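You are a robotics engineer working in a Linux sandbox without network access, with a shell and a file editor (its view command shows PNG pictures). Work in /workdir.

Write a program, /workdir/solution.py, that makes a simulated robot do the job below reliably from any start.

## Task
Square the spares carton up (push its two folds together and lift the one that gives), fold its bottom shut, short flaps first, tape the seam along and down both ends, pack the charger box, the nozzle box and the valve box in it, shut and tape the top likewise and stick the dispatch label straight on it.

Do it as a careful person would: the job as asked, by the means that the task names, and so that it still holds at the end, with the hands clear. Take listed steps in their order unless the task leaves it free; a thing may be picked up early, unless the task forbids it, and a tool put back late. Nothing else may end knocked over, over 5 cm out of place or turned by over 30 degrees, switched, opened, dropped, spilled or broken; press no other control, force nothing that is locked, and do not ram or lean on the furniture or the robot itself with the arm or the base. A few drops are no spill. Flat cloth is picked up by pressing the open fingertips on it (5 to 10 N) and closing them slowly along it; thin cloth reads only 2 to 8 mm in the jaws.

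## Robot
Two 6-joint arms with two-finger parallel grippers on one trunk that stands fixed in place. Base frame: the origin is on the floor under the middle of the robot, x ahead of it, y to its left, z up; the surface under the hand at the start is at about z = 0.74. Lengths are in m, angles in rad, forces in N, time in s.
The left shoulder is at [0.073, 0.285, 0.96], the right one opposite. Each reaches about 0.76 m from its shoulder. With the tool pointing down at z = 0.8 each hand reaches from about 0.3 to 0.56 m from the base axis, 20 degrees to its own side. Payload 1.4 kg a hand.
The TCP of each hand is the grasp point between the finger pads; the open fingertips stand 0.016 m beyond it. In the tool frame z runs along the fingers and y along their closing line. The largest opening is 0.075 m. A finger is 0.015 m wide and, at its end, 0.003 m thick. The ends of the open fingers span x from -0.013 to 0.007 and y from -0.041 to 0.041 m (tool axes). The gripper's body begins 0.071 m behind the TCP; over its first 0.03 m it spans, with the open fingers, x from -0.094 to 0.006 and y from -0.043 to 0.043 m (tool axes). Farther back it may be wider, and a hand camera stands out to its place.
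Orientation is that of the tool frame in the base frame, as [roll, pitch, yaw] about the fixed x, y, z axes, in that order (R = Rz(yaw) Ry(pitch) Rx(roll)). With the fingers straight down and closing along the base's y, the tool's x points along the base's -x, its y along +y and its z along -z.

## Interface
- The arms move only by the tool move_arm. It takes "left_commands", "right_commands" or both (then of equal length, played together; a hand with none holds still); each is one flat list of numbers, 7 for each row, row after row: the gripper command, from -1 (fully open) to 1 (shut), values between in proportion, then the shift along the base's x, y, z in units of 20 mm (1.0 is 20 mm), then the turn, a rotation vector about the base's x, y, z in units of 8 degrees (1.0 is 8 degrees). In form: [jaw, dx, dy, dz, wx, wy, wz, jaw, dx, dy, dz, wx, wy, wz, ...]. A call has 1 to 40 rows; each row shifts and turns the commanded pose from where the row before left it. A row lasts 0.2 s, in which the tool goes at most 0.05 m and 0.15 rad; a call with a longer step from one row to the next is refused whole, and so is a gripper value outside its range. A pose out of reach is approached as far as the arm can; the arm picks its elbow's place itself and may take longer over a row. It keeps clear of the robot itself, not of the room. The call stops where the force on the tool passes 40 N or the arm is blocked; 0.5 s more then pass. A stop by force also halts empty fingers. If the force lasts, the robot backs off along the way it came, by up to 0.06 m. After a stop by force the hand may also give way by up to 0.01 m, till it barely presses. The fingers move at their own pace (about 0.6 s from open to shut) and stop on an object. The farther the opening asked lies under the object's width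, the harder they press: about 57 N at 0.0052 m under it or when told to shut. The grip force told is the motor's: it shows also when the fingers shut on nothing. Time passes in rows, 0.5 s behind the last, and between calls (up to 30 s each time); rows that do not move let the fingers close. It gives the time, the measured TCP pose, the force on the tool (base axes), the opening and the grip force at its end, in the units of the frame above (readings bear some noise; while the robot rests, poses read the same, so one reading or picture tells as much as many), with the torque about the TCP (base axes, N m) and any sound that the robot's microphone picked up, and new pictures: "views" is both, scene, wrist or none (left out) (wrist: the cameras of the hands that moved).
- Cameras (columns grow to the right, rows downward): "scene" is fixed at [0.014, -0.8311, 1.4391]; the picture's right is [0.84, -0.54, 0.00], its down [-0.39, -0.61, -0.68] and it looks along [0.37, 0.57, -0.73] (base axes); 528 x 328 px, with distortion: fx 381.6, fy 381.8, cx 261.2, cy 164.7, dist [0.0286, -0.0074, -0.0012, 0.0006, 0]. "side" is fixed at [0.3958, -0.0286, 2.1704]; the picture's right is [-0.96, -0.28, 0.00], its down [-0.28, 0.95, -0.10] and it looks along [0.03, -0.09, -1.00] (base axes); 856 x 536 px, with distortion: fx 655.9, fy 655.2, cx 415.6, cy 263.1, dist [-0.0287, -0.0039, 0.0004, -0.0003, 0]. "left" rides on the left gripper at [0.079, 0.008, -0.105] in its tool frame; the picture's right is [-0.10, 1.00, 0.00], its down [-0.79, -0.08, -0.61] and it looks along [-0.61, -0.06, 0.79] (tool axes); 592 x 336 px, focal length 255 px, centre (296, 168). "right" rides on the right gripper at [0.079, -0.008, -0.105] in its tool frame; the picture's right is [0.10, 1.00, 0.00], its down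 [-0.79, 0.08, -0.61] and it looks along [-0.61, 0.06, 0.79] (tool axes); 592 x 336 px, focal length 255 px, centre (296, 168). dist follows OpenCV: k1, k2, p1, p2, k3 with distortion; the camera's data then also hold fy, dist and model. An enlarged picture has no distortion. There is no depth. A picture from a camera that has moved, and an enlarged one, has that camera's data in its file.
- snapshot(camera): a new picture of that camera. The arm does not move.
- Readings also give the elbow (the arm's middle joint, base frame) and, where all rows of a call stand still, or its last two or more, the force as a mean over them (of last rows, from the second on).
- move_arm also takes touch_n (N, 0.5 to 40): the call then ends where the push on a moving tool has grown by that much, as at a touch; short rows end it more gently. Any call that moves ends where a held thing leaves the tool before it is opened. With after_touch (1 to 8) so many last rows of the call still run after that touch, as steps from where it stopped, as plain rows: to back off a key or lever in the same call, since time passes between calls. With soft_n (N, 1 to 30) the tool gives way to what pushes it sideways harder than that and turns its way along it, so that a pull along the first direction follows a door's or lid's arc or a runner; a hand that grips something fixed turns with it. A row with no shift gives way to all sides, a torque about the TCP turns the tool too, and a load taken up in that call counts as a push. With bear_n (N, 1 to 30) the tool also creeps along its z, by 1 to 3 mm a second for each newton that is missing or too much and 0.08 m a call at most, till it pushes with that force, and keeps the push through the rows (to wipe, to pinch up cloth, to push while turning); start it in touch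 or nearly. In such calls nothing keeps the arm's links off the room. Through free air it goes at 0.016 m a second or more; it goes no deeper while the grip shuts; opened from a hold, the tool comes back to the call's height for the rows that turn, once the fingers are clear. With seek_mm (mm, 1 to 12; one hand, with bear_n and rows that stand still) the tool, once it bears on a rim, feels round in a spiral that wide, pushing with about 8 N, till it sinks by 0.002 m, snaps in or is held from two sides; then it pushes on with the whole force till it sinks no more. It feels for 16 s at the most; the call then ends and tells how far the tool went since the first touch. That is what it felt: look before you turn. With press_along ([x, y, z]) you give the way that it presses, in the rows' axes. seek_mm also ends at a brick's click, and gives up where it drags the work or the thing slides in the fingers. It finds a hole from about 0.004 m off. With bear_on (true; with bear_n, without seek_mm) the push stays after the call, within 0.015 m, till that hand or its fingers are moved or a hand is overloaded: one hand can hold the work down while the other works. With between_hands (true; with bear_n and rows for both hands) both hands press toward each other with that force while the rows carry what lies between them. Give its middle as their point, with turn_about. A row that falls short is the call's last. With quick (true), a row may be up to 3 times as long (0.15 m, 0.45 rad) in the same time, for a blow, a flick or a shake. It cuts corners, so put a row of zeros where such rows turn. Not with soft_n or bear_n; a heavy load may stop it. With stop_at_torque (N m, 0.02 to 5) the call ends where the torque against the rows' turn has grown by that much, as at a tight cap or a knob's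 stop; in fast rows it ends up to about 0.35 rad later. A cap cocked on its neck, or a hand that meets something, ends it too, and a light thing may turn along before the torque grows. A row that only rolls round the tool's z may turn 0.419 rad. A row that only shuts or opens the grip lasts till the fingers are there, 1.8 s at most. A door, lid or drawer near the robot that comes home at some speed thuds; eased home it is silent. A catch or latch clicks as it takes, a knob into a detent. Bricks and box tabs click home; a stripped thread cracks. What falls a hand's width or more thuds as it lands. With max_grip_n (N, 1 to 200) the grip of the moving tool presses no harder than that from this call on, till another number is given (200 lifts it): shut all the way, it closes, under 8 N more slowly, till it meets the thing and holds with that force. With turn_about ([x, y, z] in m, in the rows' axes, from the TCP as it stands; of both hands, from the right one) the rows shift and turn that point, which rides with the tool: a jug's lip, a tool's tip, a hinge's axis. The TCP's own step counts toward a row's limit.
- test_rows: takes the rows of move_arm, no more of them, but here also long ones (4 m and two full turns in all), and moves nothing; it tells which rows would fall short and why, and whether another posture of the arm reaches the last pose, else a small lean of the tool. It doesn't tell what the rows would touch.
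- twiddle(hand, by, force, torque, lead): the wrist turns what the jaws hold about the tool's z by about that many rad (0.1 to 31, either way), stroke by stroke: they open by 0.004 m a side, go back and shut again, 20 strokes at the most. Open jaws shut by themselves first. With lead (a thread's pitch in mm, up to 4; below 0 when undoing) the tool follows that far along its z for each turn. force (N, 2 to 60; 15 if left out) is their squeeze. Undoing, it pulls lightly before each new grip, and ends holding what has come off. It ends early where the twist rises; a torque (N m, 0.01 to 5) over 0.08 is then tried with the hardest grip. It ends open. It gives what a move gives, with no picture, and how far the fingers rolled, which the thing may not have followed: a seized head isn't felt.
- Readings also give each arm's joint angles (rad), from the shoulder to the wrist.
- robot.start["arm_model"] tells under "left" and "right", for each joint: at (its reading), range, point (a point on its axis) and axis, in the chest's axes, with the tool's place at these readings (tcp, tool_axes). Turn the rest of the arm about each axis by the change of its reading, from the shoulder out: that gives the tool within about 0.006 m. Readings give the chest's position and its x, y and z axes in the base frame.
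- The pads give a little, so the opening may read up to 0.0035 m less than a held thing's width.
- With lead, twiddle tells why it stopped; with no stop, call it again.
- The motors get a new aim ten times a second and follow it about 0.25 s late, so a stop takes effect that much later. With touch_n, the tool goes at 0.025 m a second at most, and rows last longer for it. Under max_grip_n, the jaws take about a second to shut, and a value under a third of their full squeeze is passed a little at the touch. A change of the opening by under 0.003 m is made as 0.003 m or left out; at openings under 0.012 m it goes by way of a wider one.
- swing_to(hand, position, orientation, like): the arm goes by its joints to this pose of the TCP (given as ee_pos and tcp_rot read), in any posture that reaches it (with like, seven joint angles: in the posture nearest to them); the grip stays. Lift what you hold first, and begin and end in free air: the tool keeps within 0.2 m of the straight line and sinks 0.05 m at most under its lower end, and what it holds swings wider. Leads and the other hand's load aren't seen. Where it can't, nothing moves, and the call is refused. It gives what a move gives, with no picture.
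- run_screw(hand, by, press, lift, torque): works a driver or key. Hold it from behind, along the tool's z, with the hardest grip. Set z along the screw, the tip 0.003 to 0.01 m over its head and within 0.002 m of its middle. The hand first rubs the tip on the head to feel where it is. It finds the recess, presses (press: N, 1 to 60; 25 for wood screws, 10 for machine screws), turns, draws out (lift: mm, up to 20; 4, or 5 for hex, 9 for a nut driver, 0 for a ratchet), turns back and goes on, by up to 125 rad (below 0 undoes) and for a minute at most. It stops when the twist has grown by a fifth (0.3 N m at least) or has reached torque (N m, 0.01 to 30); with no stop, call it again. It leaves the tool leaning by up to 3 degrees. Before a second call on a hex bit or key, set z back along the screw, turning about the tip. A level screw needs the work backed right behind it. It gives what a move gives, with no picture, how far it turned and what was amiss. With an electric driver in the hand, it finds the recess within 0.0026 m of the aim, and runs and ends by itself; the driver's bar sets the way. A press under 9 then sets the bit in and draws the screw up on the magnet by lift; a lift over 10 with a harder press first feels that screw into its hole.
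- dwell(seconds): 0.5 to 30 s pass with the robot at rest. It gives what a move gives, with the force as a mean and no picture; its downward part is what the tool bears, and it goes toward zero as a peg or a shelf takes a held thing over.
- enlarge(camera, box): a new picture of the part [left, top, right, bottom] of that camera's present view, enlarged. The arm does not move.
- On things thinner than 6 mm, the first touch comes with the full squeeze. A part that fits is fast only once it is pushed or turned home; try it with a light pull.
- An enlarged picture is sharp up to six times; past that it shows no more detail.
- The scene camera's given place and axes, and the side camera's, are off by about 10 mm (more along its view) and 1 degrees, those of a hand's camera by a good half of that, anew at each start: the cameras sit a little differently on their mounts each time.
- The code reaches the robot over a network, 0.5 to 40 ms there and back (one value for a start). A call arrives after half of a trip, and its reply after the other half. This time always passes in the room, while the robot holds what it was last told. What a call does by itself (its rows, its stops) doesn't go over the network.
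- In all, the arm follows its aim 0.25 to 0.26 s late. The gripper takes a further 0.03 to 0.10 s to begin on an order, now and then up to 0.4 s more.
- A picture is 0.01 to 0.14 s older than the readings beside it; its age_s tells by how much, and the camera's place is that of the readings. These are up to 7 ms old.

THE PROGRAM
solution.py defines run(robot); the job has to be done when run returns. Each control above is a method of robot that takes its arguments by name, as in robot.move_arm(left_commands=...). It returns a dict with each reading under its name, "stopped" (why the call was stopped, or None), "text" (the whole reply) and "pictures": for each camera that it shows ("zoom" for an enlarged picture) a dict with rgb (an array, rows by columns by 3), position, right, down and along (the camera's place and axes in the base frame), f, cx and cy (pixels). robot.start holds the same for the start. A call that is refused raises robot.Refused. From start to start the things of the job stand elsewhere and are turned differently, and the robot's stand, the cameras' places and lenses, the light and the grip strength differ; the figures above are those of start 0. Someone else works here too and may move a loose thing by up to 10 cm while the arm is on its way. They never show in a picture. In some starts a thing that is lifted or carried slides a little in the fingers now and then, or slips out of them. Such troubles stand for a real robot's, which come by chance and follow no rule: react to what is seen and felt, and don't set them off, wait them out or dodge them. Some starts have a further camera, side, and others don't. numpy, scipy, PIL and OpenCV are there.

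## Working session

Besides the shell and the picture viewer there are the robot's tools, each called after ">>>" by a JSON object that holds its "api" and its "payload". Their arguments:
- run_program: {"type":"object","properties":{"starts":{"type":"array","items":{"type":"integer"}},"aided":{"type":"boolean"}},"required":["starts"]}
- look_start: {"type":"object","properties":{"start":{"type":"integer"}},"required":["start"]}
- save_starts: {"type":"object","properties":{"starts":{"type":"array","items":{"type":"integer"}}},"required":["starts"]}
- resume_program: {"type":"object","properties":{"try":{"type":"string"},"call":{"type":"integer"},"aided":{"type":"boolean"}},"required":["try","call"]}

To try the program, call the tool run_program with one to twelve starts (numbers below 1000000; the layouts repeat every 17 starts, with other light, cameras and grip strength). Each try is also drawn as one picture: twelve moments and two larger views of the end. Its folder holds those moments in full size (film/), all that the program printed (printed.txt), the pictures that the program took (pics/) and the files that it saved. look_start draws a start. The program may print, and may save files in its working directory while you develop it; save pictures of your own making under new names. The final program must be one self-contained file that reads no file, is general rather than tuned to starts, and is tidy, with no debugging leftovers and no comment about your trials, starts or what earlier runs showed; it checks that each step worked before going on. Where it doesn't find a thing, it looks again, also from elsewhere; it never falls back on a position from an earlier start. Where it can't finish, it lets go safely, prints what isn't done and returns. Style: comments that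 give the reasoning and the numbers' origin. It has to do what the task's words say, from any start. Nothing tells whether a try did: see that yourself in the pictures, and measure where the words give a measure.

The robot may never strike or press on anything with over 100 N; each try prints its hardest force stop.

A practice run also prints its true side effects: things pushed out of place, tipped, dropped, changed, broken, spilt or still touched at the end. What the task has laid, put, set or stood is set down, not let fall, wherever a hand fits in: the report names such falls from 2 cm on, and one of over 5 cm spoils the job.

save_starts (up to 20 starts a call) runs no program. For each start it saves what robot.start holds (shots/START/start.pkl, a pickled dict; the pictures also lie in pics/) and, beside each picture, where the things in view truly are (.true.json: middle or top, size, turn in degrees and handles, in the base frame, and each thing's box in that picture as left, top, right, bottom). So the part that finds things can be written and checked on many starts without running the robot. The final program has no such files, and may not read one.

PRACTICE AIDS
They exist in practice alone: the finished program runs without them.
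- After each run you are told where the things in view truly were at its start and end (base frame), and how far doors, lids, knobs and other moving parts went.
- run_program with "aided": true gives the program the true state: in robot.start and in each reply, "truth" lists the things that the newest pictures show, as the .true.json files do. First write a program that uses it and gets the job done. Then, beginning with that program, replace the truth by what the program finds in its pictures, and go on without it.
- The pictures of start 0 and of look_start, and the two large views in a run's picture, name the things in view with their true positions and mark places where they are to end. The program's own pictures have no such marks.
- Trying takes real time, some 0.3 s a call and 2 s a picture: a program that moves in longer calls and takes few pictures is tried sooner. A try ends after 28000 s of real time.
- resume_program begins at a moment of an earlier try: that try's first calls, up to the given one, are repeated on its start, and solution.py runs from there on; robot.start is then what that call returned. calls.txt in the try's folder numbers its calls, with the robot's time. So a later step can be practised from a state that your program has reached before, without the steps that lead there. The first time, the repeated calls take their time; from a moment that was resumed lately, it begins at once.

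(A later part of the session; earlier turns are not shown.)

```bash
cd /workdir && cat src/e_look.py; ls runs/091_start14/ runs/091_start14/film; tail -c 1500 runs/091_start14/printed.txt
```

```text
# ---------------------------------------------------------------------------------------------
# Keeping track of the bench
# ---------------------------------------------------------------------------------------------

PARKED = vec(-0.3, -1.0, 2.2, 1.3, 1.57, 0)     # drawn back over its own mount, out of the fixed cameras' way
BODY = [Block((-0.04, 0, 1.1), np.eye(3), (0.16, 0.16, 0.9)), Block((0.055, 0, 0.87), np.eye(3), (0.23, 0.91, 0.05))]   # pole and plate
# Till the bench has been seen, the arms stay above anything low on it, and off its far part where tall things stand.
UNSEEN = [Block((0.5, 0, TABLE), np.eye(3), (0.6, 2, 0.2)), Block((0.9, 0, 0.8), np.eye(3), (0.72, 2, 0.6))]
NEAR_SPREAD = dict(x=0.02, y=0.02, yaw=8)
LOOSE = ("gun", *BOXES)


class Bench:
    """The robot, its cameras, and where everything is believed to be."""

    def __init__(self, robot):
        self.rig = Rig(robot)
        self.arms = self.rig.arms
        pictures = robot.start["pictures"]
        self.errors = {name: self.arms[name].error if name in HANDS else np.zeros(6) for name in pictures}
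        self.gains = {name: np.ones(3) for name in pictures}        # these take out each camera's colour cast
        self.first = {name: View(name, picture, self) for name, picture in pictures.items()}
        self.things, self.unseen, self.table_edges = {}, UNSEEN, None
        self.packed, self.taped = [], 0     # the boxes in the carton, and how many seams are taped
        self.taken = None                   # what a hand has taken up: its name, the hand, where it lay, and the pick
        self.maybe = []                     # other values that the carton may have, should the present step go wrong
        self.hidden = {}                    # which flaps did not show at the last look, and so kept their values
        self.whim = 0.0                     # chance costs in the plans, so that a step is not tried again in just the same way
        self.gun_home = self.gun_left = None
        self.label = None                   # the left hand's grasp on the label while it has it
        self.stuck, self.rubbed = 0, False  # on which side of the seam the label lies, and whether it is rubbed down

    def other(self, hand):
        return self.arms[HANDS[hand == "left"]]

    def blocks(self, *without):
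        return BODY + self.unseen + [b for name, values in self.things.items() if name not in without for b in obstacle(name, values)]

    def travel(self, hand, goal, *without, **options):
        self.rig.travel(hand, goal, self.blocks(*without), **options)

    def park(self, *hands):
        for hand in hands:
            if norm(self.arms[hand].aim - PARKED) > 0.1:
                self.travel(hand, PARKED)

    def room(self, points, *without):
        """The least gap from each set of points to the things on the bench."""
        spheres = np.concatenate([points, 0 * points[..., :1]], -1)
        return np.min([block.gap(spheres).min(-1) for block in self.blocks(*without)], axis=0)

    def on_table(self, points):
        """How far inside the table's edges each point lies."""
        return -(points[..., :2] @ self.table_edges[:, :2].T + self.table_edges[:, 2]).max(-1)

    def eases(self, hand, ways, *without, touched=(), beside=None):
        """How well a hand can take each of these waypoints: 1 with 0.3 rad and 15 mm to spare, below 0 not at all.
        Its fingertips may touch the blocks in touched; the other hand takes the waypoints in beside meanwhile, or else is parked."""
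        arm, other = self.arms[hand], self.other(hand)
        q, spare = map(np.array, zip(*map(arm.joints, ways)))
        strain = vec(*[norm(arm.give(posture) @ way.push) if way.push.any() else 0 for posture, way in zip(q, ways)])
        ease = np.minimum(arm.ease(q, spare) / 0.3, 1 - (strain - 0.7 * STRAIN) / STRAIN * 1.5)
        if ease.max() < -0.3:
            return ease - 3
        gap = self.rig.clearance(hand, q, self.blocks(*without), ways[0].jaw, touched)
        between = sphere_gap(arm.bulk(ways), other.bulk(beside)) if beside else sphere_gap(arm.spheres(q, ways[0].jaw), other.spheres(PARKED, OPEN, False))
        gap = np.minimum(gap, between - 0.015)        # both arms stray
        return np.minimum(np.minimum(ease, gap / 0.015), 1) - 3 * (ease < -0.3)

    def comfort(self, *arguments, **options):
        return self.eases(*arguments, **options).min()

    @staticmethod
    def require(ease, what):
        """The arms are modelled about 10 mm too fat, so a plan is only refused beyond that."""
        if ease < -0.7:
            raise Trouble("there is no room to " + what)

    def plan_turns(self, hand, path, options, cartons, beside=None):
        """Tool axes for each waypoint of path(axes), from the options [(cost, axes)], so that the hand has room beside
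        the carton (as it is at each waypoint) and turns little. Gives them, and the least ease on the way."""
        costs, axes = map(np.array, zip(*options))
        paths = [path([R] * len(cartons)) for R in axes]
        turns = np.arccos(np.clip((np.einsum("aij,bij->ab", axes, axes) - 1) / 2, -1, 1))
        total, eases, before = np.zeros(len(axes)), [], []
        for i, carton in enumerate(cartons):
            eases.append(self.eases(hand, [p[i] for p in paths], "carton", touched=carton.blocks(), beside=beside and beside[i] and [beside[i]]))
            through = total + 0.5 * turns + 3 * turns ** 2
            before.append(through.argmin(1))
            total = through.min(1) + costs + (1 - eases[-1]) ** 2
        chosen = [total.argmin()]
        for links in before[:0:-1]:
            chosen.insert(0, links[chosen[0]])
        return axes[chosen], min(ease[i] for ease, i in zip(eases, chosen))

    def choose(self, score, options, steady=False):
        """Of the options (each with its cost first), the one that scores best after its cost, and its score."""
        best, best_score, best_net = None, -np.inf, -np.inf
        whims = self.rig.random.random(len(options)) * (0 if steady else self.whim)
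        for cost, *option in sorted([(cost + whim, *rest) for whim, (cost, *rest) in zip(whims, options)], key=lambda o: o[0]):
            if 1 - cost <= best_net:
                break
            value = score(*option)
            if value - cost > best_net:
                best, best_score, best_net = option, value, value - cost
        return best, best_score

    def snap(self, hand):
        """A picture from a hand's camera. It is older than its readings, so the arm has to be at rest."""
        for _ in range(3):
            before = self.arms[hand].q
            picture = self.rig.call("snapshot", camera=hand)["pictures"][hand]
            if np.abs(self.arms[hand].q - before).max() < 0.002:
                break
            self.rig.call("dwell", seconds=0.5)
        return View(hand, picture, self)

    def zooms(self, point, radius):
        """Enlarged pictures round a point, from each fixed camera that has it in view."""
        views = []
        for name, view in self.first.items():
            uv = view.project(point)
            if name not in HANDS and ((uv > 0) & (uv < view.size)).all():
                half = min(view.f * radius / norm(point - view.place) / view.size[1], 0.5) * view.size
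                uv = np.clip(uv, half, view.size - half)
                reply = self.rig.call("enlarge", camera=name, box=[int(v) for v in (*(uv - half), *(uv + half))])
                views.append(View(name, reply["pictures"]["zoom"], self))
        return views

    def vantages(self, hand, target, distances, heights=(45, 60, 78)):
        """Free postures in which the hand's camera has the target in the upper part of its picture, above the fingers."""
        arm, camera = self.arms[hand], self.first[hand]
        postures = []
        for distance in distances:
            for height in heights:
                for around in range(0, 360, 20):
                    sight = heading(around) * cos(height) - Z * sin(height)
                    for roll in range(-90, 91, 30):
                        R = frame(sight, heading(around - 90)) @ turn(Z, roll) @ turn(X, -8) @ camera.axes.T
                        q, spare = arm.joints(Way(target - sight * distance - R @ camera.place, R))
                        if arm.ease(q, spare) > 0.1 and abs(q[0]) < 1.5:
                            postures.append(q)
        postures = np.reshape(postures, (-1, 6))
        postures = postures[self.rig.clearance(hand, postures, self.blocks()) > 0.035]
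        if not len(postures):
            raise Trouble(f"the {hand} hand finds no place to look from")
        return postures

    def look(self, hand, target, distance=0.3, count=1, heights=(45, 60, 78), side=np.zeros(3)):
        """Pictures of the target from count places: the handiest one (on this side), and then others well apart from it."""
        arm = self.arms[hand]
        postures = self.vantages(hand, target, (distance, distance * 1.25), heights)
        p, R, _ = arm.true(postures)
        sights = unit(target - p - R @ self.first[hand].place)
        views, cost = [], 8 * np.maximum(sights @ side, -0.6)
        for _ in range(count):
            best = np.argmin(cost + norm(postures - arm.aim))
            self.travel(hand, postures[best])
            views.append(self.snap(hand))
            cost += 8 * np.maximum(0, 0.6 - norm(sights - sights[best]))
        return views

    def find_flat(self, views):
        """The flat carton: a tan rectangle whose upper layer has its slots 35 mm from the middle, toward the left fold."""
        size = (LENGTH + WIDTH, LONG_WALL + 2 * FLAP)
        score, x, y, yaw = rectangles(views, "card in any light", TABLE + 0.008, size, 0.03, wanted=1)[0]
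        return flat_carton(x, y, yaw) if score > 0.35 else None

    def slots_first(self, views, values):
        """The flat carton's values, turned by half a turn if its slots lie on the other side."""
        carton, dark = Carton(values), []
        for along in (-0.035, 0.035):
            points = carton.centre + Z * 0.006 + np.outer(np.r_[-0.12:-0.06:8j, 0.06:0.12:8j], carton.w) + carton.u * along
            lines = points[:, None] + np.linspace(-0.012, 0.012, 25)[:, None] * carton.u
            shades = np.vstack([sample(np.float32(v.rgb[..., 0]), v.project(lines[v.sees(points)])) for v in views])
            dark.append(np.mean(1 - shades.min(1) / (np.median(shades, axis=1) + 1)))
        return dict(values, yaw=wrap(values["yaw"] + 180 * (dark[1] > dark[0])))

    def balance(self, views, carton):
        """Set each camera's gains so that the flat carton shows in the same colour to all."""
        points = Carton(carton).points()
        for camera in {view.camera for view in views}:
            pixels = [(view.rgb, view.project(points[view.sees(points)]).astype(int)) for view in views if view.camera == camera]
            colours = np.vstack([rgb[uv[:, 1], uv[:, 0]] + 1.0 for rgb, uv in pixels])
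            if len(colours) > 100:
                self.gains[camera] = np.clip(CARD / np.median(colours / colours[:, 1:2], axis=0), 0.8, 1.25)

    def calibrate(self):
        """Find the errors of both arms and all cameras, with the flat carton as the target."""
        self.park(*HANDS)
        middle = vec(0.45, -0.2, TABLE)
        views = self.zooms(middle, 1.0)
        carton = self.find_flat(views) or self.find_flat(views + self.look("right", middle, 0.4, 3))
        if not carton:
            raise Trouble("the flat carton was not found")
        middle = Carton(carton).centre
        self.park(*HANDS)
        views = self.zooms(middle, 0.3)
        for hand in HANDS[::-1]:
            # Twelve postures as unlike as can be show each joint's error to about 2 mm at the fingers.
            postures = self.vantages(hand, middle, (0.28, 0.36, 0.44), (38, 50, 65, 80))
            chosen = [postures[np.argmin(norm(postures - self.arms[hand].aim))]]
            while len(chosen) < 12:
                chosen.append(postures[np.argmax(np.min([norm((postures - q) * vec(2, 1.5, 1, 1, 1, 0.7)) for q in chosen], 0))])
            while chosen:
                self.travel(hand, chosen.pop(np.argmin(norm(chosen - self.arms[hand].aim))))
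                views.append(self.snap(hand))
            self.park(hand)
        self.balance(views, carton)
        spread = dict(x=0.03, y=0.03, yaw=6, **{v.camera: ERROR_SPREAD if v.camera in HANDS else FIXED_SPREAD for v in views})
        for reaches in ((0.05, 0.04, 0.025, 0.012), (0.05, 0.025, 0.012, 0.006, 0.004, 0.003)):
            carton = fit(views, carton_model, dict(carton, **{name: 0 * e for name, e in self.errors.items()}), spread, reaches)
            support, carton = carton.support, self.slots_first(views, flat_carton(carton["x"], carton["y"], carton["yaw"]))
        return support, carton, views

    def candidates(self, name, views):
        """Rough places at which a thing may be, from maps of its paint."""
        if name == "leaflet":
            return [search(views[::4], leaflet_model, dict(x=0.8, y=-0.2, yaw=0), 0.22, 35, 0.02)]
        if name == "gun":
            found = rectangles(views, "red", TABLE + 0.038, (0.126, 0.028), wanted=2)
            return [dict(zip("xy", vec(x, y, 0) - frame(-Z, heading(a)) @ HANDLE.centre), yaw=a)
                    for _, x, y, yaw in found for a in (yaw, yaw + 180)]
        if name == "feeder":
            found = rectangles(views, "white", TABLE + FEEDER[2], LABEL, wanted=4)
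            return [dict(x=x, y=y, yaw=a) for _, x, y, yaw in found for a in (yaw, yaw + 180)]
        size, paint = BOXES[name]
        found = rectangles(views, paint, TABLE + size[2], size[:2], allowed=self.clear_of(name), wanted=4)
        return [dict(name=name, x=x, y=y, yaw=a) for _, x, y, yaw in found for a in (yaw, yaw + 90)]

    def clear_of(self, name):
        """The cells of the map that lie over the table and under no other thing."""
        points = np.dstack([PLAN, np.full(PLAN.shape[:2], TABLE + 0.07), np.zeros(PLAN.shape[:2])])
        gaps = [b.gap(points) for other in ("leaflet", "feeder", "gun") if other != name and other in self.things
                for b in obstacle(other, self.things[other])]
        return (np.min(gaps + [self.on_table(PLAN)], 0) > 0.015)

    def find(self, name, views):
        """Find a thing anywhere in these views; None if nothing fits well."""
        for view in views:
            view.screens = BODY
        fits = [fit(views, MODELS[name], guess, NEAR_SPREAD) for guess in self.candidates(name, views)]
        best = max(fits, key=Fit.merit)
        return best if best.support > 0.35 and best.count > 25 else None

    def refit(self, name, views, *variants, **spread):
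        """Bring a thing's values up to date, from the last ones or variants of them. If it was moved, it is sought 13 cm round.
        Gives whether it was found."""
        model, spread = MODELS[name], dict(NEAR_SPREAD, **spread)
        guesses = [dict(self.things[name], **variant) for variant in variants or [{}]]
        for view in views:
            view.screens = self.blocks(name)
        best = max((fit(views, model, guess, spread) for guess in guesses), key=Fit.merit)
        if best.support < 0.6 and best.seen > 20:
            best = max([best] + [fit(views, model, search(views, model, guess, 0.13, 40), spread) for guess in guesses], key=Fit.merit)
        if name == "carton" and not best["lying"]:
            best = fit(views, model, self.read_flaps(views, best), dict(spread, shear=5 * (not best["sealed"])))
        if best.support > (0.3 if best.count > 100 else 0.4) and best.count > 20:
            self.things[name] = best
        return self.things[name] is best

    def read_flaps(self, views, values):
        """The carton's values with its upper flaps' angles measured by their free edges, which show even against other card."""
        angles = np.arange(-70, 126, 1.5)
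        for name in FLAPS[::-1]:
            carton = Carton(values)
            _, along, _, length, _ = carton.wall(name)
            hinge, out, normal = carton.flap(name, angles[:, None])
            score, edge = -np.abs(angles - values[name]) / 12, out * (FLAP - 0.001)
            for view in views:
                screens, view.screens = view.screens, view.screens + carton.blocks(name)
                for side in (-1, 1):
                    ends = [hinge + normal * side * BOARD / 2 + along * s * (length / 2 - 0.002) for s in (-1, 1)]
                    score += view.contrast(ends[0] + edge, ends[1] + edge) + 0.3 * sum(view.contrast(end + 0.3 * edge, end + edge) for end in ends)
                # Where a flap would show against the table or the room, the paint has to be card.
                face = hinge + (out * FLAP * 0.85)[:, None] + np.linspace(-0.45, 0.45, 16)[:, None] * along * length
                score -= (view.sees(face) * (1 - sample(view.paint("card"), view.project(face)))).sum(1)
                view.screens = screens
            self.hidden[name] = score.max() < 5     # an edge in plain view scores 15 to 50
            if not self.hidden[name]:
                values = dict(values, **{name: angles[score.argmax()]})
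        return values

    def centre(self, name):
        return np.mean([block.centre for block in obstacle(name, self.things[name])], axis=0)

    def glance(self, target, *hands):
        """A last look before a touch, from where the hands are: has somebody moved the target or a thing near it?
        Small changes of the target are taken over."""
        views = [self.snap(hand) for hand in hands] + self.zooms(self.centre(target), 0.3)
        near = [name for name in self.things if name in LOOSE and norm(self.centre(name) - self.centre(target)) < 0.45]
        for name in dict.fromkeys([target] + near):
            before = self.things[name]
            if not self.refit(name, views) and name == target:
                raise Trouble(f"the {name} is not where it was")
            after, self.things[name] = self.things[name], self.things[name] if name == target else before
            shift = np.hypot(after["x"] - before["x"], after["y"] - before["y"])
            if shift > 0.015 or abs(after["yaw"] - before["yaw"]) > 12 if name == target else shift > 0.03 and after.count > 50:
                self.things[name] = after
                raise Trouble(f"the {name} was moved")

    def see_held(self, hand, grasp, parts):
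        """Measure how a thing sits in the jaws: it can slide along them and turn about their closing line. Gives the grasp as it is."""
        def model(values):
            origin, axes = held(values)
            return parts(p + R @ origin, R @ axes)

        arm = self.arms[hand]
        views = [self.snap(hand)] + self.zooms(arm.here().p, 0.2)
        if not arm.holds():
            raise Trouble(f"the {hand} hand has lost its hold")
        p, R, _ = arm.true()
        for view in views:
            view.screens = self.blocks()
        spread = dict(slid=vec(0.015, 0.001, 0.008), turned=vec(0.02, 0.15, 0.02))
        best = max((fit(views, model, dict(grasp, slid=grasp["slid"] + X * d), spread) for d in (0, 0.02, 0.04, -0.02)), key=Fit.merit)
        self.note_gun(best, views, hand)
        return best if best.support > 0.35 else grasp

    def refresh(self, *names):
        """Look for these things anew, each with the hand on its side."""
        for hand in HANDS:
            own = [name for name in names if (name == "gun") == (hand == "right")]
            for count in (2, 3):
                if own:
                    middle = np.mean([self.centre(name) for name in own], axis=0)
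                    views = self.look(hand, middle, 0.32, count) + self.zooms(middle, 0.3)
                    own = [name for name in own if not self.refit(name, views)]
            for name in own:
                self.things[name] = self.find(name, views) or self.things[name]

    def find_table(self, views):
        """The table's edges: the hull of the large patches of its paint. The floor shows greenish here and there, in small ones."""
        for view in views:
            view.screens = BODY
        _, patch = cv2.connectedComponents(cv2.morphologyEx(np.uint8(plan_view(views, "table", TABLE)[0] > 0.7), cv2.MORPH_OPEN, np.ones((7, 7))))
        area = np.bincount(patch.ravel()) * CELL ** 2
        self.table_edges = ConvexHull(PLAN[(patch > 0) & (area[patch] > 0.04)]).equations

    def survey(self):
        """Calibrate, then find the table's edge and everything on the table."""
        for enough in (0.7, 0.6, 0.5):      # a poor fit means that the carton was moved meanwhile, or that the light is bad
            support, carton, views = self.calibrate()
            self.note("calibrated", support, truth=False)
            if support > enough:
                break
        else:
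            raise Trouble("the cameras could not be calibrated")
        self.things["carton"] = carton
        for view in views:
            view.maps.pop("robot", None)
        middle = Carton(carton).centre
        views = views[::2] + self.zooms(middle, 1.0)
        self.find_table(views)
        for hand, names, spots in (("right", ("leaflet", "gun"), [(0.45, -0.6), (0.65, -0.3)]),
                                   ("left", ("feeder", *BOXES), [(0.35, 0.12), (0.55, 0.15)])):
            for count in (1, 3):
                missing = [name for name in names if name not in self.things]
                if missing:
                    views += [v for spot in spots for v in self.look(hand, vec(*spot, TABLE), 0.36, count)]
                for name in missing:
                    found = self.find(name, views)
                    if found:
                        self.things[name] = found
            self.park(hand)
        self.find_table(views)
        missing = [name for name in MODELS if name not in self.things]
        if missing:
            raise Trouble("not found: " + ", ".join(missing))
        self.unseen = []

runs/091_start14/:
calls.txt
film
film.png
fit_112c.pkl
fit_118c.pkl
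fit_133c.pkl
fit_138c.pkl
fit_151c.pkl
fit_158c.pkl
fit_187c.pkl
fit_194c.pkl
fit_232c.pkl
fit_239c.pkl
fit_284c.pkl
fit_291c.pkl
fit_329c.pkl
fit_334c.pkl
fit_347c.pkl
fit_351c.pkl
fit_364c.pkl
fit_370c.pkl
fit_397c.pkl
fit_404g.pkl
fit_408g.pkl
fit_422g.pkl
fit_426c.pkl
fit_440c.pkl
fit_444g.pkl
fit_478c.pkl
fit_484c.pkl
fit_484n.pkl
fit_484v.pkl
fit_490g.pkl
fit_498g.pkl
fit_505g.pkl
fit_513g.pkl
fit_517g.pkl
fit_530c.pkl
fit_536c.pkl
fit_536n.pkl
fit_536v.pkl
fit_542g.pkl
fit_550g.pkl
fit_557g.pkl
fit_565g.pkl
fit_569g.pkl
fit_582c.pkl
fit_588c.pkl
fit_588n.pkl
fit_588v.pkl
fit_594g.pkl
fit_602g.pkl
fit_609g.pkl
fit_617g.pkl
fit_621g.pkl
fit_634c.pkl
fit_640c.pkl
fit_640n.pkl
fit_640v.pkl
fit_646g.pkl
fit_654g.pkl
fit_661g.pkl
fit_669g.pkl
fit_673g.pkl
fit_78c.pkl
fit_86c.pkl
gun_453.pkl
gun_460.pkl
job_src.txt
joints.pkl
log.txt
pics
printed.txt
solution.py
state_112.pkl
state_133.pkl
state_397.pkl
state_498.pkl
state_550.pkl
state_602.pkl
state_654.pkl
state_69.pkl

runs/091_start14/film:
00_0s.png
01_29s.png
02_70s.png
03_105s.png
04_168s.png
05_217s.png
06_312s.png
07_397s.png
08_557s.png
09_688s.png
10_896s.png
11_951s.png
seal: a move was stopped: stopped in row 4 (right hand): the held thing left the tool; the commanded pose is now the measured one
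seal: the gun is not where it was
seal: the gun is not where it was
seal: the gun is not where it was
seal: the gun is not where it was
```

View /workdir/runs/091_start14/film.png

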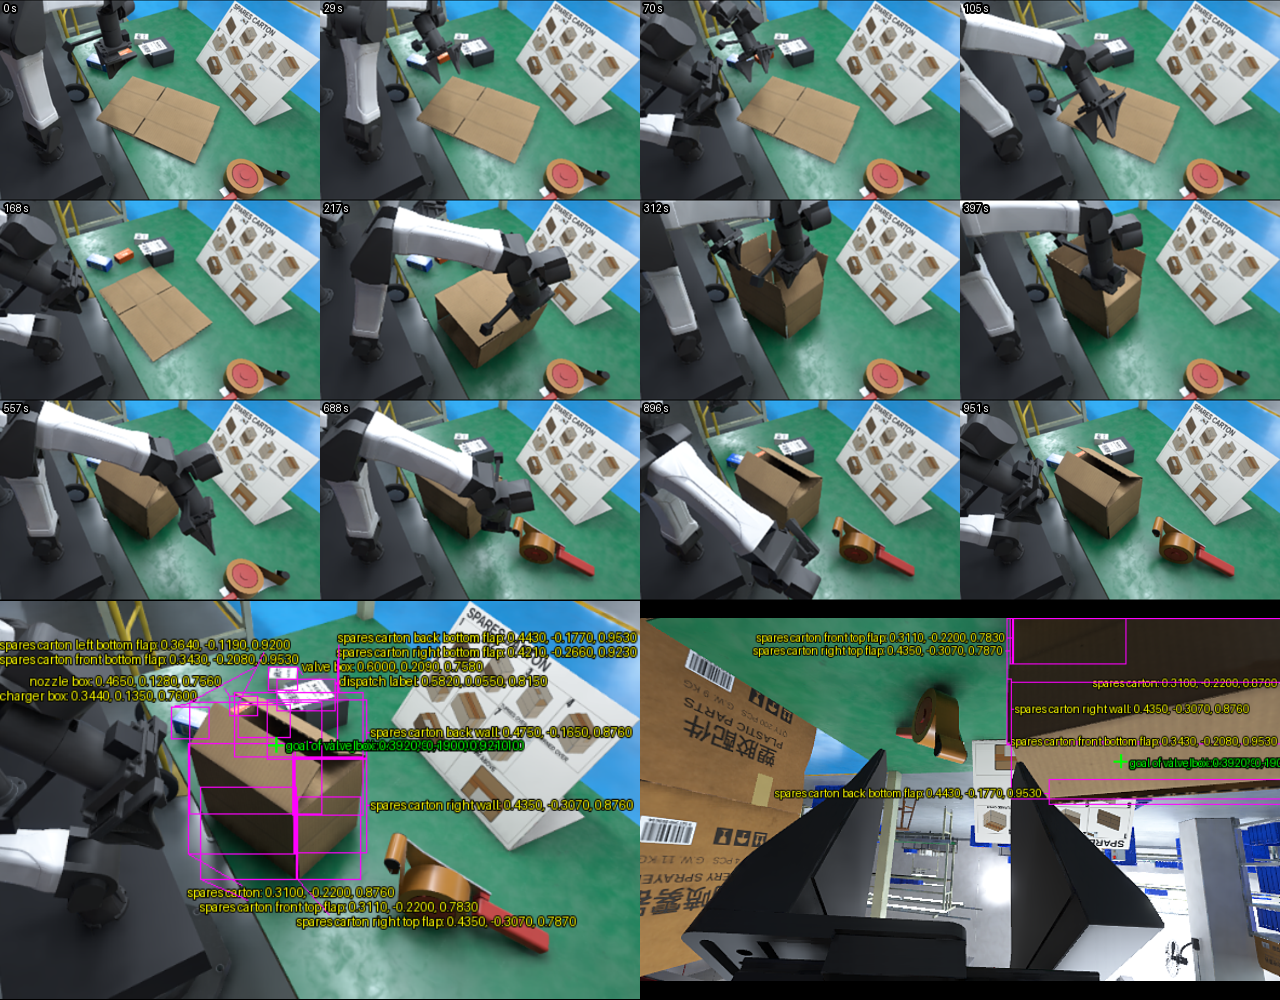

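```bash
cd /workdir && sed -n '458,466p' runs/091_start14/calls.txt | cut -c1-250; dev/J 091_start14 right 458 464 | cut -c1-200; cat src/d_things.py
```

```text
458 623.0 s snapshot
459 623.0 s enlarge
460 623.0 s enlarge
461 624.1 s move_arm
462 624.8 s move_arm
463 626.8 s move_arm
464 628.8 s dwell
465 629.7 s move_arm
466 631.0 s move_arm
461 move q  -61    3  224  -67   58   15 |c-q    9  -38   -2 -113   13   17 |a-q    3    8    4   16    4    0 | +-+-++ b    0    0    0    0    0    0 |    0    0    0
462 trim q  -61    4  225  -66   58   16 |c-q    9   -5   -6  -29   15    8 |a-q    1   -1   -4    4    3   -9 | ++++++ b    3    4    4    8    4    0 |    0    0    0
463 move q  -54   -7  233  -76   62   18 |c-q    9   -9   24  -35   16   20 |a-q   -4   30   24   73   20  -19 | +-+-++ b    3    4    4    8    4    0 |    0    1    0

# ---------------------------------------------------------------------------------------------
# The things of the job, with their sizes as measured
# ---------------------------------------------------------------------------------------------

LENGTH, WIDTH, BOARD, FLAP = 0.24, 0.17, 0.0035, 0.086      # inside length and width of the carton
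SHORT_WALL, LONG_WALL = 0.093, 0.101                        # the long flaps hinge one board higher
SHORTS, LONGS = ("left end", "right end"), ("near", "far")
FLAPS = SHORTS + LONGS


class Carton:
    """The carton from its values: x, y, yaw, shear (the angle at its left fold) and the upper flaps' angles.

    u runs along its length to the robot's right, w across it away from the robot. It is either "lying" on a long
    wall, with the end that will be the upper one toward the robot, or stands on its other end, which may be "sealed".
    Own axes: u, across, and along the tube toward the upper flaps. Flaps stand at 0 and are shut at 90."""

    def __init__(self, values):
        self.values = values
        self.yaw, self.shear, self.lying, self.sealed = (values[key] for key in ("yaw", "shear", "lying", "sealed"))
        self.foot = LONG_WALL / 2 + (BOARD / 2 if self.sealed else FLAP)        # from the middle to the end that it stands on
        self.u = heading(self.yaw)
        self.w = np.cross(Z, self.u)
        if self.lying:
            self.axes, height = np.column_stack([self.u, Z, -self.w]), BOARD + WIDTH / 2 * sin(self.shear)
        else:
            self.axes, height = np.column_stack([self.u, self.w, Z]), self.foot
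        self.centre = vec(values["x"], values["y"], TABLE + height)
        self.top = self.centre + Z * (LONG_WALL + BOARD) / 2        # the middle of the shut top

    def wall(self, name):
        """A wall's middle, its direction along, its inward normal, its length and its height."""
        u, v, n = self.axes.T
        slant = u * cos(self.shear) + v * sin(self.shear)
        sign = -1 if name in FLAPS[::2] else 1
        if name in SHORTS:
            inward = -sign * np.cross(slant, n)
            return self.centre + sign * u * LENGTH / 2 - inward * BOARD / 2, slant, inward, WIDTH, SHORT_WALL
        return self.centre + sign * (slant * WIDTH / 2 + v * BOARD / 2), u, -sign * v, LENGTH, LONG_WALL

    def flap(self, name, angle=None, end=1):
        """A flap's hinge, its direction from the hinge to its edge, and the normal along which it is folded."""
        middle, _, inward, _, height = self.wall(name)
        n, a = self.axes[:, 2] * end, self.values[name] if angle is None else angle
        return middle + n * height / 2, n * cos(a) + inward * sin(a), inward * cos(a) - n * sin(a)

    def blocks(self, *without):
        """Its walls and flaps, but for these upper flaps."""
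        blocks = []
        for name in FLAPS:
            middle, along, inward, length, height = self.wall(name)
            blocks.append(Block(middle, np.column_stack([along, self.axes[:, 2], inward]), (length, height, BOARD)))
            for end, angle in ((1, None), (-1, 90 * self.sealed))[name in without:]:
                hinge, out, normal = self.flap(name, angle, end)
                blocks.append(Block(hinge + out * FLAP / 2, np.column_stack([along, out, normal]), (length - 0.004, FLAP, BOARD)))
        return blocks

    def points(self):
        """Points 3 cm apart all over its boards."""
        return np.vstack([block.spheres(0.02)[:, :3] for block in self.blocks()] + [block.corners() for block in self.blocks()])

    def but(self, **changes):
        return Carton(dict(self.values, **changes))

    def sheared(self, shear):
        """The carton at another shear, its near wall staying where it is."""
        x, y, _ = self.centre + self.wall("near")[0] - self.but(shear=shear).wall("near")[0]
        return self.but(x=x, y=y, shear=shear)


def carton_model(values):
    return [(block.corners(), "card") for block in Carton(values).blocks()]


def flat_carton(x, y, yaw):
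    return dict(dict.fromkeys(FLAPS, 0.0), x=x, y=y, yaw=yaw, shear=2.2, lying=True, sealed=False)


def apart(first, last):
    return vec(last["x"] - first["x"], last["y"] - first["y"], wrap(last["yaw"] - first["yaw"]))


def moved(values, by):
    return dict(x=values["x"] + by[0], y=values["y"] + by[1], yaw=values["yaw"] + by[2])


def placed(values, offset, size):
    """A block that stands on the table, offset (along, across) from the place in values."""
    axes = turn(Z, values["yaw"])
    return Block(vec(values["x"], values["y"], values.get("floor", TABLE) + size[2] / 2) + axes @ vec(*offset, 0), axes, size)


def top_face(block):
    return block.corners()[1::2]


BOXES = {"charger box": ((0.105, 0.055, 0.040), "blue"), "nozzle box": ((0.085, 0.045, 0.032), "orange"),
         "valve box": ((0.070, 0.050, 0.036), "white")}
LABEL, FEEDER, FEEDER_BACK = (0.114, 0.076), (0.118, 0.120, 0.075), 0.026   # the label's yaw points from its barcode to the feeder's back
LEAFLET = vec(0.193, 0.42, 0.265)                                           # a tent, its yaw from its front to its back


def box_parts(name, centre, axes):
    size, paint = BOXES[name]
    block = Block(centre, axes, size)
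    # A white box's sides look dark in the shade, so only its top counts as white.
    return [(top_face(block) if paint == "white" else block.corners(), paint)]


def box_block(values):
    return placed(values, (0, 0), BOXES[values["name"]][0])


def box_model(values):
    block = box_block(values)
    return [(block.corners(), "thing")] + box_parts(values["name"], block.centre, block.axes)


def feeder_model(values):
    return [(placed(values, (FEEDER_BACK, 0), FEEDER).corners(), "thing"), (top_face(placed(values, (0, 0), (*LABEL, FEEDER[2]))), "white"),
            (top_face(placed(values, (0, 0), (*LABEL, FEEDER[2]))), "thing")]


def leaflet_front(values):
    depth, width, height = LEAFLET
    axes = turn(Z, values["yaw"]) @ turn(Y, np.degrees(np.arctan2(depth / 2, height)))
    return Block(placed(values, (-depth / 4, 0), LEAFLET).centre, axes, (0.002, width, np.hypot(depth / 2, height)))


def leaflet_model(values):
    return [(leaflet_front(values).corners(), "white")]


# The tape gun's own axes: forward along the handle, toward the side that leads when taping, and along the roll.
# It lies on the table with the third pointing down.
HANDLE = Block((-0.095, 0.0175, 0), np.eye(3), (0.126, 0.022, 0.027))
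ROLL, ROLL_RADIUS, HUB_RADIUS, GUN_HALF = vec(0.031, -0.007, 0), 0.054, 0.036, 0.029
ROLLER, ROLLER_RADIUS = vec(0.136, 0.053, 0), 0.012
CIRCLE = np.array([heading(a) for a in range(0, 360, 15)])
GUN_SPHERES = np.vstack([beads((-0.148, 0.0175, 0), (-0.04, 0.0175, 0), 0.017, 0.017, 7),
                         [[*(ROLL + 0.03 * c + Z * z), 0.025] for c in CIRCLE[::3] for z in (-0.006, 0.006)],
                         beads(ROLLER - Z * 0.018, ROLLER + Z * 0.018, 0.012, 0.012, 3),
                         beads((0.11, 0.035, -0.015), (0.11, 0.035, 0.015), 0.015, 0.015, 2), [[-0.04, -0.022, 0.018, 0.016]]])


def gun_parts(origin, axes):
    """The handle, the roll, and the hub that shows on one face of the roll."""
    parts = [(HANDLE.corners(), "red"), (np.vstack([ROLL + ROLL_RADIUS * CIRCLE + Z * z for z in (-0.025, 0.025)]), "roll"),
             (ROLL + HUB_RADIUS * CIRCLE - Z * 0.025, "red")]
    return [(origin + corners @ axes.T, paint) for corners, paint in parts]


def lying_gun(values):
    return vec(values["x"], values["y"], TABLE + GUN_HALF), frame(-Z, heading(values["yaw"]))


def gun_model(values):
    return gun_parts(*lying_gun(values))


MODELS = dict(dict.fromkeys(BOXES, box_model), feeder=feeder_model, leaflet=leaflet_model, gun=gun_model, carton=carton_model)


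def obstacle(name, values):
    """The blocks that the arms have to keep clear of."""
    if name == "carton":
        return Carton(values).blocks()
    if name == "leaflet":
        return [leaflet_front(values), placed(values, (LEAFLET[0] / 4, 0), LEAFLET * vec(0.5, 1, 1))]
    if name == "feeder":
        return [placed(values, (FEEDER_BACK, 0), FEEDER), Block(vec(values["x"], values["y"], TABLE + FEEDER[2]), turn(Z, values["yaw"]), (*LABEL, 0.002))]
    if name == "gun":
        return [placed(values, (-0.095, -0.0175), (0.126, 0.024, 0.045)), placed(values, (0.02, 0.007), (0.135, 0.11, 0.058)),
                placed(values, (0.115, -0.04), (0.07, 0.05, 0.058))]
    return [box_block(values)]
```

```bash
cd /workdir && grep -h "left the tool" runs/0[6-9]*/log.txt | sed 's/the commanded pose is now the measured one//; s/a move was stopped: stopped in//' | cut -c1-190 | tail -40; grep -l "left the tool" runs/0[3-9]*/log.txt runs/0[3-9]*/printed.txt 2>/dev/null | cut -d/ -f2 | sort -u | tr '\n' ' '
```

```text
[281 310s] trouble:  row 7 (right hand): the held thing left the tool; the commanded pose is now the ['tape:1871', 'travel:947', 'travel:500', 'play:359']
[620 744s] trouble:  row 7 (left hand): the held thing left the tool; the commanded pose is now the  ['come_to:1656', 'travel:976', 'travel:519', 'play:378']
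[772 885s] trouble:  row 7 (right hand): the held thing left the tool; the commanded pose is now the ['tape:1930', 'take_gun:1864', 'move:409', 'play:378']
[785 1056s] trouble:  row 4 (left hand): the held thing left the tool;  ['pack_box:2262', 'take_box:2222', 'move:452', 'play:406']
[824 1120s] trouble:  row 4 (left hand): the held thing left the tool;  ['pack_box:2262', 'take_box:2222', 'move:452', 'play:406']
[667 940s] trouble:  row 5 (left hand): the held thing left the tool;  ['pack_box:2324', 'take_box:2284', 'move:452', 'play:406']
[709 1008s] trouble:  row 4 (left hand): the held thing left the tool;  ['pack_box:2324', 'take_box:2284', 'move:452', 'play:406']
[714 1091s] trouble:  row 5 (left hand): the held thing left the tool;  ['pack_box:2324', 'take_box:2284', 'move:452', 'play:406']
[854 1318s] trouble:  row 5 (left hand): the held thing left the tool;  ['pack_box:2329', 'take_box:2284', 'move:452', 'play:406']
[650 976s] trouble:  row 18 (right hand): the held thing left the tool;  ['pack_box:2422', 'travel:1051', 'travel:565', 'play:410']
[151 301s] trouble:  row 11 (left hand): the held thing left the tool;  ['attempt:2741', 'stand_up:1675', 'move:457', 'play:411']
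[915 1236s] trouble:  row 7 (right hand): the held thing left the tool;  ['tape:2157', 'take_gun:2088', 'move:457', 'play:411']
[463 627s] trouble:  row 4 (right hand): the held thing left the tool;  ['tape:2163', 'roll:2112', 'move:457', 'play:411']
[640 907s] trouble:  row 5 (right hand): the held thing left the tool;  ['pack_box:2428', 'take_box:2378', 'move:457', 'play:411']
064_start13 070_start13 073_start13 080_start5 084_start3 084_start6 085_start7 091_start12 091_start14 091_start5 
```

```bash
cd /workdir && for s in 0 5 7 11 12 14; do echo $s $(stat -c '%y' runs/091_start$s/job_src.txt runs/091_start$s/log.txt | cut -c12-19); done; grep -h "anchor " runs/08[45]*/log.txt runs/091*/log.txt | cut -c1-50 | awk '{print $4,$5,$6}' | tr '\n' ';'; cat src/g_flaps.py
```

```text
0 18:16:17 18:45:13
5 18:16:34 18:44:53
7 18:16:17 18:49:06
11 18:16:34 18:45:17
12 18:16:18 18:39:33
14 18:16:18 18:31:43
-0.07 -38.0 0.777;-0.07 -28.0 0.288;-0.07 -38.0 0.798;-0.07 -28.0 -0.391;-0.07 -38.0 0.75;-0.07 -38.0 0.75;-0.04 -38.0 0.833;-0.07 -38.0 0.798;-0.07 -28.0 -0.799;-0.07 -38.0 0.787;-0.07 -38.0 0.798;-0.07 -28.0 -1.119;-0.07 -28.0 -1.131;-0.07 -38.0 0.75;-0.07 -28.0 -0.343;-0.07 -28.0 -0.084;-0.07 -38.0 0.76;-0.07 -38.0 0.746;-0.07 -38.0 0.709;-0.07 -38.0 0.825;-0.07 -38.0 0.75;-0.07 -28.0 -0.737;-0.07 -38.0 0.798;-0.07 -28.0 -1.76;-0.07 -28.0 -1.938;-0.07 -28.0 -2.032;-0.07 -28.0 0.516;-0.04 -38.0 0.778;-0.07 -28.0 -0.665;-0.07 -38.0 0.544;

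# ---------------------------------------------------------------------------------------------
# Folding the flaps
# ---------------------------------------------------------------------------------------------

LONG_ANGLES = [-18, 0, 8, 17, 28, 40, 52, 64, 77, 90, 70, 35]


def on_flap(carton, name, R, reach, along, force):
    """Fingertips on a flap's outer face, reach from its hinge and along (u or w) from its middle, pushing it shut."""
    hinge, out, normal = carton.flap(name)
    return tip_at(hinge + out * reach + carton.wall(name)[1] * along - normal * 0.008, R, 0, normal * force)


def hand_options(toward, tilt, roll=0, span=(15, 8, 20)):
    """Tool axes round a favourite bearing, tilt and roll, up to two spans from it, each with a cost for how far off it is."""
    steps = np.stack(np.meshgrid(*[np.arange(-2, 3)] * 3), -1).reshape(-1, 3)
    return [(0.03 * step @ step, pointing(*(step * span + (toward, tilt, roll)))) for step in steps]


class Folder(Squarer):
    """Folds the upper flaps."""

    def press(self, **ways):
        """Take hands through waypoints that push. Creases differ in stiffness, and a fingertip that ran ahead of its flap
        would slide toward the hinge; so each push is corrected by how far the finger stays behind, before it goes on.
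        A hand that pinches the carton holds against the pushes."""
        extra, shift = dict.fromkeys(ways, 0.0), dict.fromkeys(ways, np.zeros(3))
        for stage in zip(*ways.values()):
            for _ in range(3):
                goals = {hand: Way(way.p + shift[hand], way.R, way.jaw, self.arms[hand].bearable(unit(way.push) * max(norm(way.push) + extra[hand], 0.5)))
                         for hand, way in zip(ways, stage)}
                against = -sum(way.push for way in goals.values()) * vec(1, 1, 0)
                self.rig.move(speed=0.06, **goals, **{hand: arm.here(push=against) for hand, arm in self.arms.items() if arm.holds() and hand not in ways and not arm.weight})
                misses, lags = {hand: self.arms[hand].miss() + shift[hand] for hand in ways}, []
                for hand, miss in misses.items():
                    arm, along = self.arms[hand], unit(goals[hand].push)
                    lags.append(-miss @ along)
                    extra[hand] = np.clip(extra[hand] + 0.7 * lags[-1] / (along @ arm.give(arm.q) @ along), -3, 5)
                    shift[hand] = np.clip(shift[hand] - 0.5 * (miss + along * lags[-1]), -0.012, 0.012)
                if max(map(norm, misses.values())) < 0.009:
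                    break
            self.note(" .")
            if max(lags) > 0.025 or max(map(norm, misses.values())) > 0.035:
                raise Trouble("a flap is stuck")

    @staticmethod
    def pinch(carton, along, slant, facing, name="near", angle=-5):
        """Open fingers round a flap's edge, slanted along it. The near flap is held a little outward, away from the short flaps' corners."""
        (hinge, out, _), edge = carton.flap(name, angle), carton.wall(name)[1]
        return Way(hinge + out * (FLAP - 0.016) + edge * along, frame(edge * sin(slant) - out * cos(slant), edge * facing), 0.045)

    def nip(self, hand):
        if self.rig.grip(hand, 0) < 0.0012:
            raise Trouble("a flap was missed")

    def unpinch(self, hand):
        if self.arms[hand].holds():
            self.rig.move(**{hand: self.arms[hand].here()})
            self.rig.grip(hand, 0.045)
            self.rig.move(**{hand: self.arms[hand].here().back(0.04).shifted(Z * 0.03)})

    def come_to(self, angles, pinch=False, **jobs):
        """Bring hands before their flaps, and give their waypoints for pushing the flaps through these angles and letting them back.
        A hand's job is its flap, contact(carton, axes, angle, pushing) that gives a waypoint, and the tool axes to choose from.
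        An empty carton slides at under 1 N, so for a single push the other hand may first pinch the near flap."""
        peak, other = np.argmax(angles), self.other(next(iter(jobs)))

        def stages():
            # The angles are for an upright flap; one that leans begins from where it is. The tube turns square about its near wall meanwhile.
            first = self.carton
            return [first.sheared(first.shear + (90 - first.shear) * ramp(i, 4, 6))
                    .but(**{name: a + first.values[name] * (1 - max(a, 0) / angles[peak]) * (i < peak) for name, _, _ in jobs.values()})
                    for i, a in enumerate(angles)]

        def path(hand, turns):
            return [jobs[hand][1](carton, R, a, 0 < i <= peak) for i, (carton, R, a) in enumerate(zip(cartons, turns, angles))]

        cartons, turns, goals = stages(), {}, {}
        beside = [other.here(0, other.push)] * 8 + [None] * len(angles) if other.push.any() else None
        for hand, (_, _, options) in jobs.items():
            turns[hand], ease = self.plan_turns(hand, lambda turns: path(hand, turns), options, cartons, beside)
            beside = path(hand, turns[hand])
            self.note("plan", hand, *dict.fromkeys("%d/%d" % (wrap(bearing(R[:, 2]) - self.carton.yaw), np.degrees(np.arccos(-R[2, 2]))) for R in turns[hand]), ease, truth=False)
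            self.require(ease, "push a flap")
        if not other.push.any():
            self.park(hand)
        if pinch:
            grip, ease = self.choose(lambda *grip: self.comfort(other.name, [self.pinch(self.carton, *grip)] * len(angles), "carton", touched=self.carton.blocks(), beside=beside),
                                     [(0, other.side * along, -other.side * slant, facing) for along in (0.06, 0.09) for slant in range(-20, 61, 10) for facing in (1, -1)])
            self.note("pinch", grip, ease, truth=False)
            self.require(ease, "hold the carton")
            self.travel(other.name, self.pinch(self.carton, *grip).back(0.05))
        for hand in jobs:
            self.travel(hand, path(hand, turns[hand])[0].back(0.02))
        self.glance("carton", *HANDS)
        cartons = stages()
        ways = {hand: path(hand, turns[hand]) for hand in jobs}
        self.rig.move(speed=0.06, **{hand: way[0] for hand, way in ways.items()}, **({other.name: self.pinch(self.carton, *grip)} if pinch else {}))
        self.rig.trim(*jobs)
        if pinch:
            self.nip(other.name)
        self.things["carton"] = cartons[peak].values
        return [way[1:] for way in ways.values()]

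    def let_back(self, rests, **ways):
        """Hands let their flaps spring back to about the angles in rests, and leave."""
        self.rig.move(speed=0.06, **{hand: ways[hand] + [ways[hand][-1].back(0.04)] if hand in ways else arm.here() for hand, arm in self.arms.items()})
        self.things["carton"] = dict(self.carton.values, **rests)
        for hand in HANDS:
            self.unpinch(hand)
        self.see_carton(hands=[])

    def take_flap(self, hand, name, stages, options):
        """Pinch a flap, with that of the options (cost, stage, grip) which has most room in the cartons that stages(stage) gives.
        Gives the hand's waypoints for these cartons, or none if there is no room."""
        def ways(stage, grip):
            return [(carton, self.pinch(carton, *grip, name, carton.values[name])) for carton in stages(stage)]

        def score(*option):
            (first, around), *rest = ways(*option)
            return min(self.comfort(hand, path, "carton", touched=carton.blocks(name), beside=beside)
                       for carton, path in [(first, [around.back(0.06), around])] + [(carton, [way.shifted(0, 0)]) for carton, way in rest])

        other = self.other(hand)
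        beside = [other.here(0, other.push)] if other.push.any() else None
        option, ease = self.choose(score, options)
        self.note("take flap", name, option[0] if np.isscalar(option[0]) else "", option[1], ease, truth=False)
        if ease < -0.3:
            return []
        if not beside:
            self.park(other.name)
        self.travel(hand, ways(*option)[0][1].back(0.06))
        self.glance("carton", hand)
        cartons, (around, *path) = zip(*ways(*option))
        self.rig.move(speed=0.06, **{hand: around})
        self.nip(hand)
        self.things["carton"] = cartons[-1].values
        return [way.shifted(0, 0) for way in path]

    def straighten(self):
        """If the standing carton has got away from the work spot, take it by a long flap and slide it back."""
        def stages(share):
            first = self.carton.values
            return [self.carton.but(**moved(first, part * share * apart(first, goal))) for part in (0, 0.33, 0.67, 1)]

        goal = self.standing(self.carton).values
        for hand, name in product(HANDS, LONGS):
            off = apart(self.carton.values, goal)
            if norm(off[:2]) < 0.045 and abs(off[2]) < 11:
                return
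            side = self.arms[hand].side
            options = [(2 - 2 * share + abs(along), share, (side * along, -side * slant, facing))
                       for share in (1, 0.6) for along in (0, 0.05, 0.09) for slant in range(-20, 81, 20) for facing in (1, -1)]
            path = self.take_flap(hand, name, stages, options)
            if path:
                self.rig.move(speed=0.04, swivel=15, wait=0.4, **{hand: path})
                self.unpinch(hand)
                self.see_carton(hands=[])

    def bend(self, name, depths):
        """Bend a flap in between the fingers, to the first of these depths for which there is room, and let it come back.
        Unlike a push, this puts no sideways force on the light carton; 2.5 N downward keep it from tipping."""
        def stages(depth):
            return [self.carton] + [self.carton.but(**{name: share * depth}) for share in (0.33, 0.67, 1, 0.75, 0.5)]

        hand = HANDS[name in SHORTS]
        places = product((-0.06, -0.09, -0.104), range(40, 91, 10)) if name in LONGS else product((-0.03, 0, 0.03), range(-10, 51, 10))
        path = self.take_flap(hand, name, stages, [(cost, depth, (*place, facing)) for place in places
                                                   for cost, depth in zip(np.linspace(0, 0.75, len(depths)), depths) for facing in (1, -1)])
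        if path:
            for part in (path[:3], path[3:]):
                self.rig.move(speed=0.05, swivel=22, wait=0.6, **{hand: [Way(way.p, way.R, 0, -2.5 * Z) for way in part]})
                self.note(" bent")
            self.unpinch(hand)
            self.see_carton(hands=[])

    def start_short(self):
        """Get the first short flap half way in. Till then the tube shears at a touch, and a push would wedge the flap's corner
        against a long flap. So it is first bent between the fingers, then pushed close to the held wall, where the push has no lever."""
        self.bend("right end", (60, 50))
        self.let_back({"right end": 50}, right=self.push_short("right", 95, -0.066, [-self.carton.w]))

    def push_short(self, hand, depth, along, facings=None):
        """Press the short flap on this hand's side to that angle, so far along w from its middle, the fingers' straight side
        toward one of the facings. Gives the waypoints for letting it back."""
        name, side, u, w = SHORTS[hand == "right"], self.arms[hand].side, self.carton.u, self.carton.w
        angles = [a for a in (-20, -3, 8, 18, 30, 43, 56, 70, 85, 100, 116, 132, 145) if a < depth - 6] + [depth]
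        back = [a for a in (125, 100, 70, 45) if depth - 90 < a < depth]

        def contact(carton, R, angle, pushing):
            reach = np.interp(carton.values[name], (33, 85), (0.068, 0.062))
            return on_flap(carton, name, R, reach, along, np.interp(angle, (0, 15, 150), (1, 3, 6)) * pushing)

        options = [(abs(ahead) / 60 + abs(lean - 30) / 200, turn(u, ahead) @ turn(w, side * lean) @ frame(-Z, facing))
                   for ahead in range(-6, 31, 6) for lean in range(0, 49, 8) for facing in facings or (u, -u)]
        (ways,) = self.come_to(angles + back, pinch=True, **{hand: (name, contact, options)})
        self.press(**{hand: ways[:-len(back)]})
        return ways[-len(back):]

    def crease(self, hand):
        """Press a short flap far into the carton, so that it stays down: a crease keeps 0.65 of a bend beyond 15 degrees."""
        name = SHORTS[hand == "right"]
        back = self.push_short(hand, 156 + 2 * (self.carton.values[name] > 70), -0.012)
        self.rig.call("dwell", seconds=3)
        self.let_back({name: 88}, **{hand: back})

    def long_job(self, hand):
        """The left hand works along the far flap, the right hand from in front of the near one."""
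        name, yaw = LONGS[hand == "left"], self.carton.yaw
        yields = np.clip(15 + 1.2 * self.carton.values[name], 15, 75)     # a flap that was bent before is springy as far as that

        def contact(carton, R, angle, pushing):
            return on_flap(carton, name, R, 0.062 if hand == "left" else 0.066, self.arms[hand].side * 0.015,
                           np.interp(angle, (0, yields, 77, 90), (1, 3, 4, 7)) * pushing)

        return name, contact, hand_options(yaw + 8, 50, 0, (8, 7, 10)) if hand == "left" else hand_options(yaw + 125, 42)

    def fold_longs(self):
        """Fold both long flaps right down, at once so that the pushes cancel. Let go, they come half way back and keep the short flaps in."""
        left, right = self.come_to(LONG_ANGLES, **{hand: self.long_job(hand) for hand in HANDS})
        self.press(left=left[:-2], right=right[:-2])
        self.rig.call("dwell", seconds=5)       # a crease that is held takes a little more set
        self.let_back(dict.fromkeys(LONGS, 50), left=left[-2:], right=right[-2:])

    def latch(self):
        """With boxes under it, the right short flap cannot be creased. It is held down till the far flap has come over it."""
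        self.push_short("right", 92, -0.03)     # off the middle, to leave room for the far flap
        self.unpinch("left")
        self.bend("far", (60, 50))
        (ways,) = self.come_to(LONG_ANGLES, left=self.long_job("left"))
        self.press(left=ways[:7])
        self.things["carton"] = dict(self.carton.values, far=LONG_ANGLES[7])
        self.park("right")
        self.note("right off")
        self.press(left=ways[7:-2])
        self.let_back({"far": 50, "right end": 88}, left=ways[-2:])

    def shut(self):
        """Short flaps first, then the long ones, till those rest low enough for one hand to shut both."""
        def angle(name):
            return self.carton.values[name]

        self.straighten()
        if not self.carton.sealed and max(map(angle, SHORTS)) < 40:
            self.start_short()
        # Long flaps jam on a short one that stands up by over 5 degrees.
        for hand in ("left", "left", "right") if self.packed else ("right", "left") * 2:
            if angle(SHORTS[hand == "right"]) < 86.5 and angle("far") < 30:
                self.latch() if self.packed and hand == "right" else self.crease(hand)
        if min(map(angle, SHORTS)) < 75:
            raise Trouble("a short flap did not stay down")
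        for name in LONGS[::-1]:
            if angle(name) < 20:
                self.bend(name, (75, 65, 55, 45))
        self.fold_longs()

    def hold_shut(self, beside):
        """The left hand's open fingertips come down astride the seam, shut both long flaps and keep them so.
        It leaves room for the right hand to come to the waypoint beside."""
        def stages():
            first = min(self.carton.values[name] for name in LONGS)
            return [self.carton.but(**dict.fromkeys(LONGS, angle)) for angle in np.linspace(first, 90, 5)[[0, 0, 1, 2, 3, 4]]]

        def path(turns):
            ways = []
            for i, (carton, R) in enumerate(zip(stages(), turns)):
                hinge, out, _ = carton.flap("far")
                jaw = np.clip(WIDTH + 0.13 * out @ carton.w, 0.05, OPEN)
                height = hinge[2] + out[2] * (WIDTH - jaw) / 2 / -(out @ carton.w) + 0.007 + 0.03 * (i == 0)
                ways.append(tip_at(vec(*carton.centre[:2], height) - carton.u * 0.07, R, jaw, -Z * (0, 1, 4, 6, 8, 11)[i]))
            return ways

        options = [(tilt / 300, pointing(self.carton.yaw + off, tilt)) for off in (0, 8) for tilt in range(25, 66, 5)]
        turns, ease = self.plan_turns("left", path, options, stages(), [self.arms["right"].here(0)] * 5 + [beside])
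        self.note("plan hold", *dict.fromkeys("%d/%d" % (wrap(bearing(R[:, 2]) - self.carton.yaw), np.degrees(np.arccos(-R[2, 2]))) for R in turns), ease, truth=False)
        self.require(ease, "hold the flaps shut")
        self.travel("left", path(turns)[0])
        self.glance("carton", "left")
        self.rig.trim("left")
        self.press(left=path(turns)[1:])
        self.things["carton"] = stages()[-1].values
        self.glance("carton", "left")
        if self.arms["left"].tip()[2] > self.carton.top[2] + 0.012:
            raise Trouble("the long flaps are not shut")
```

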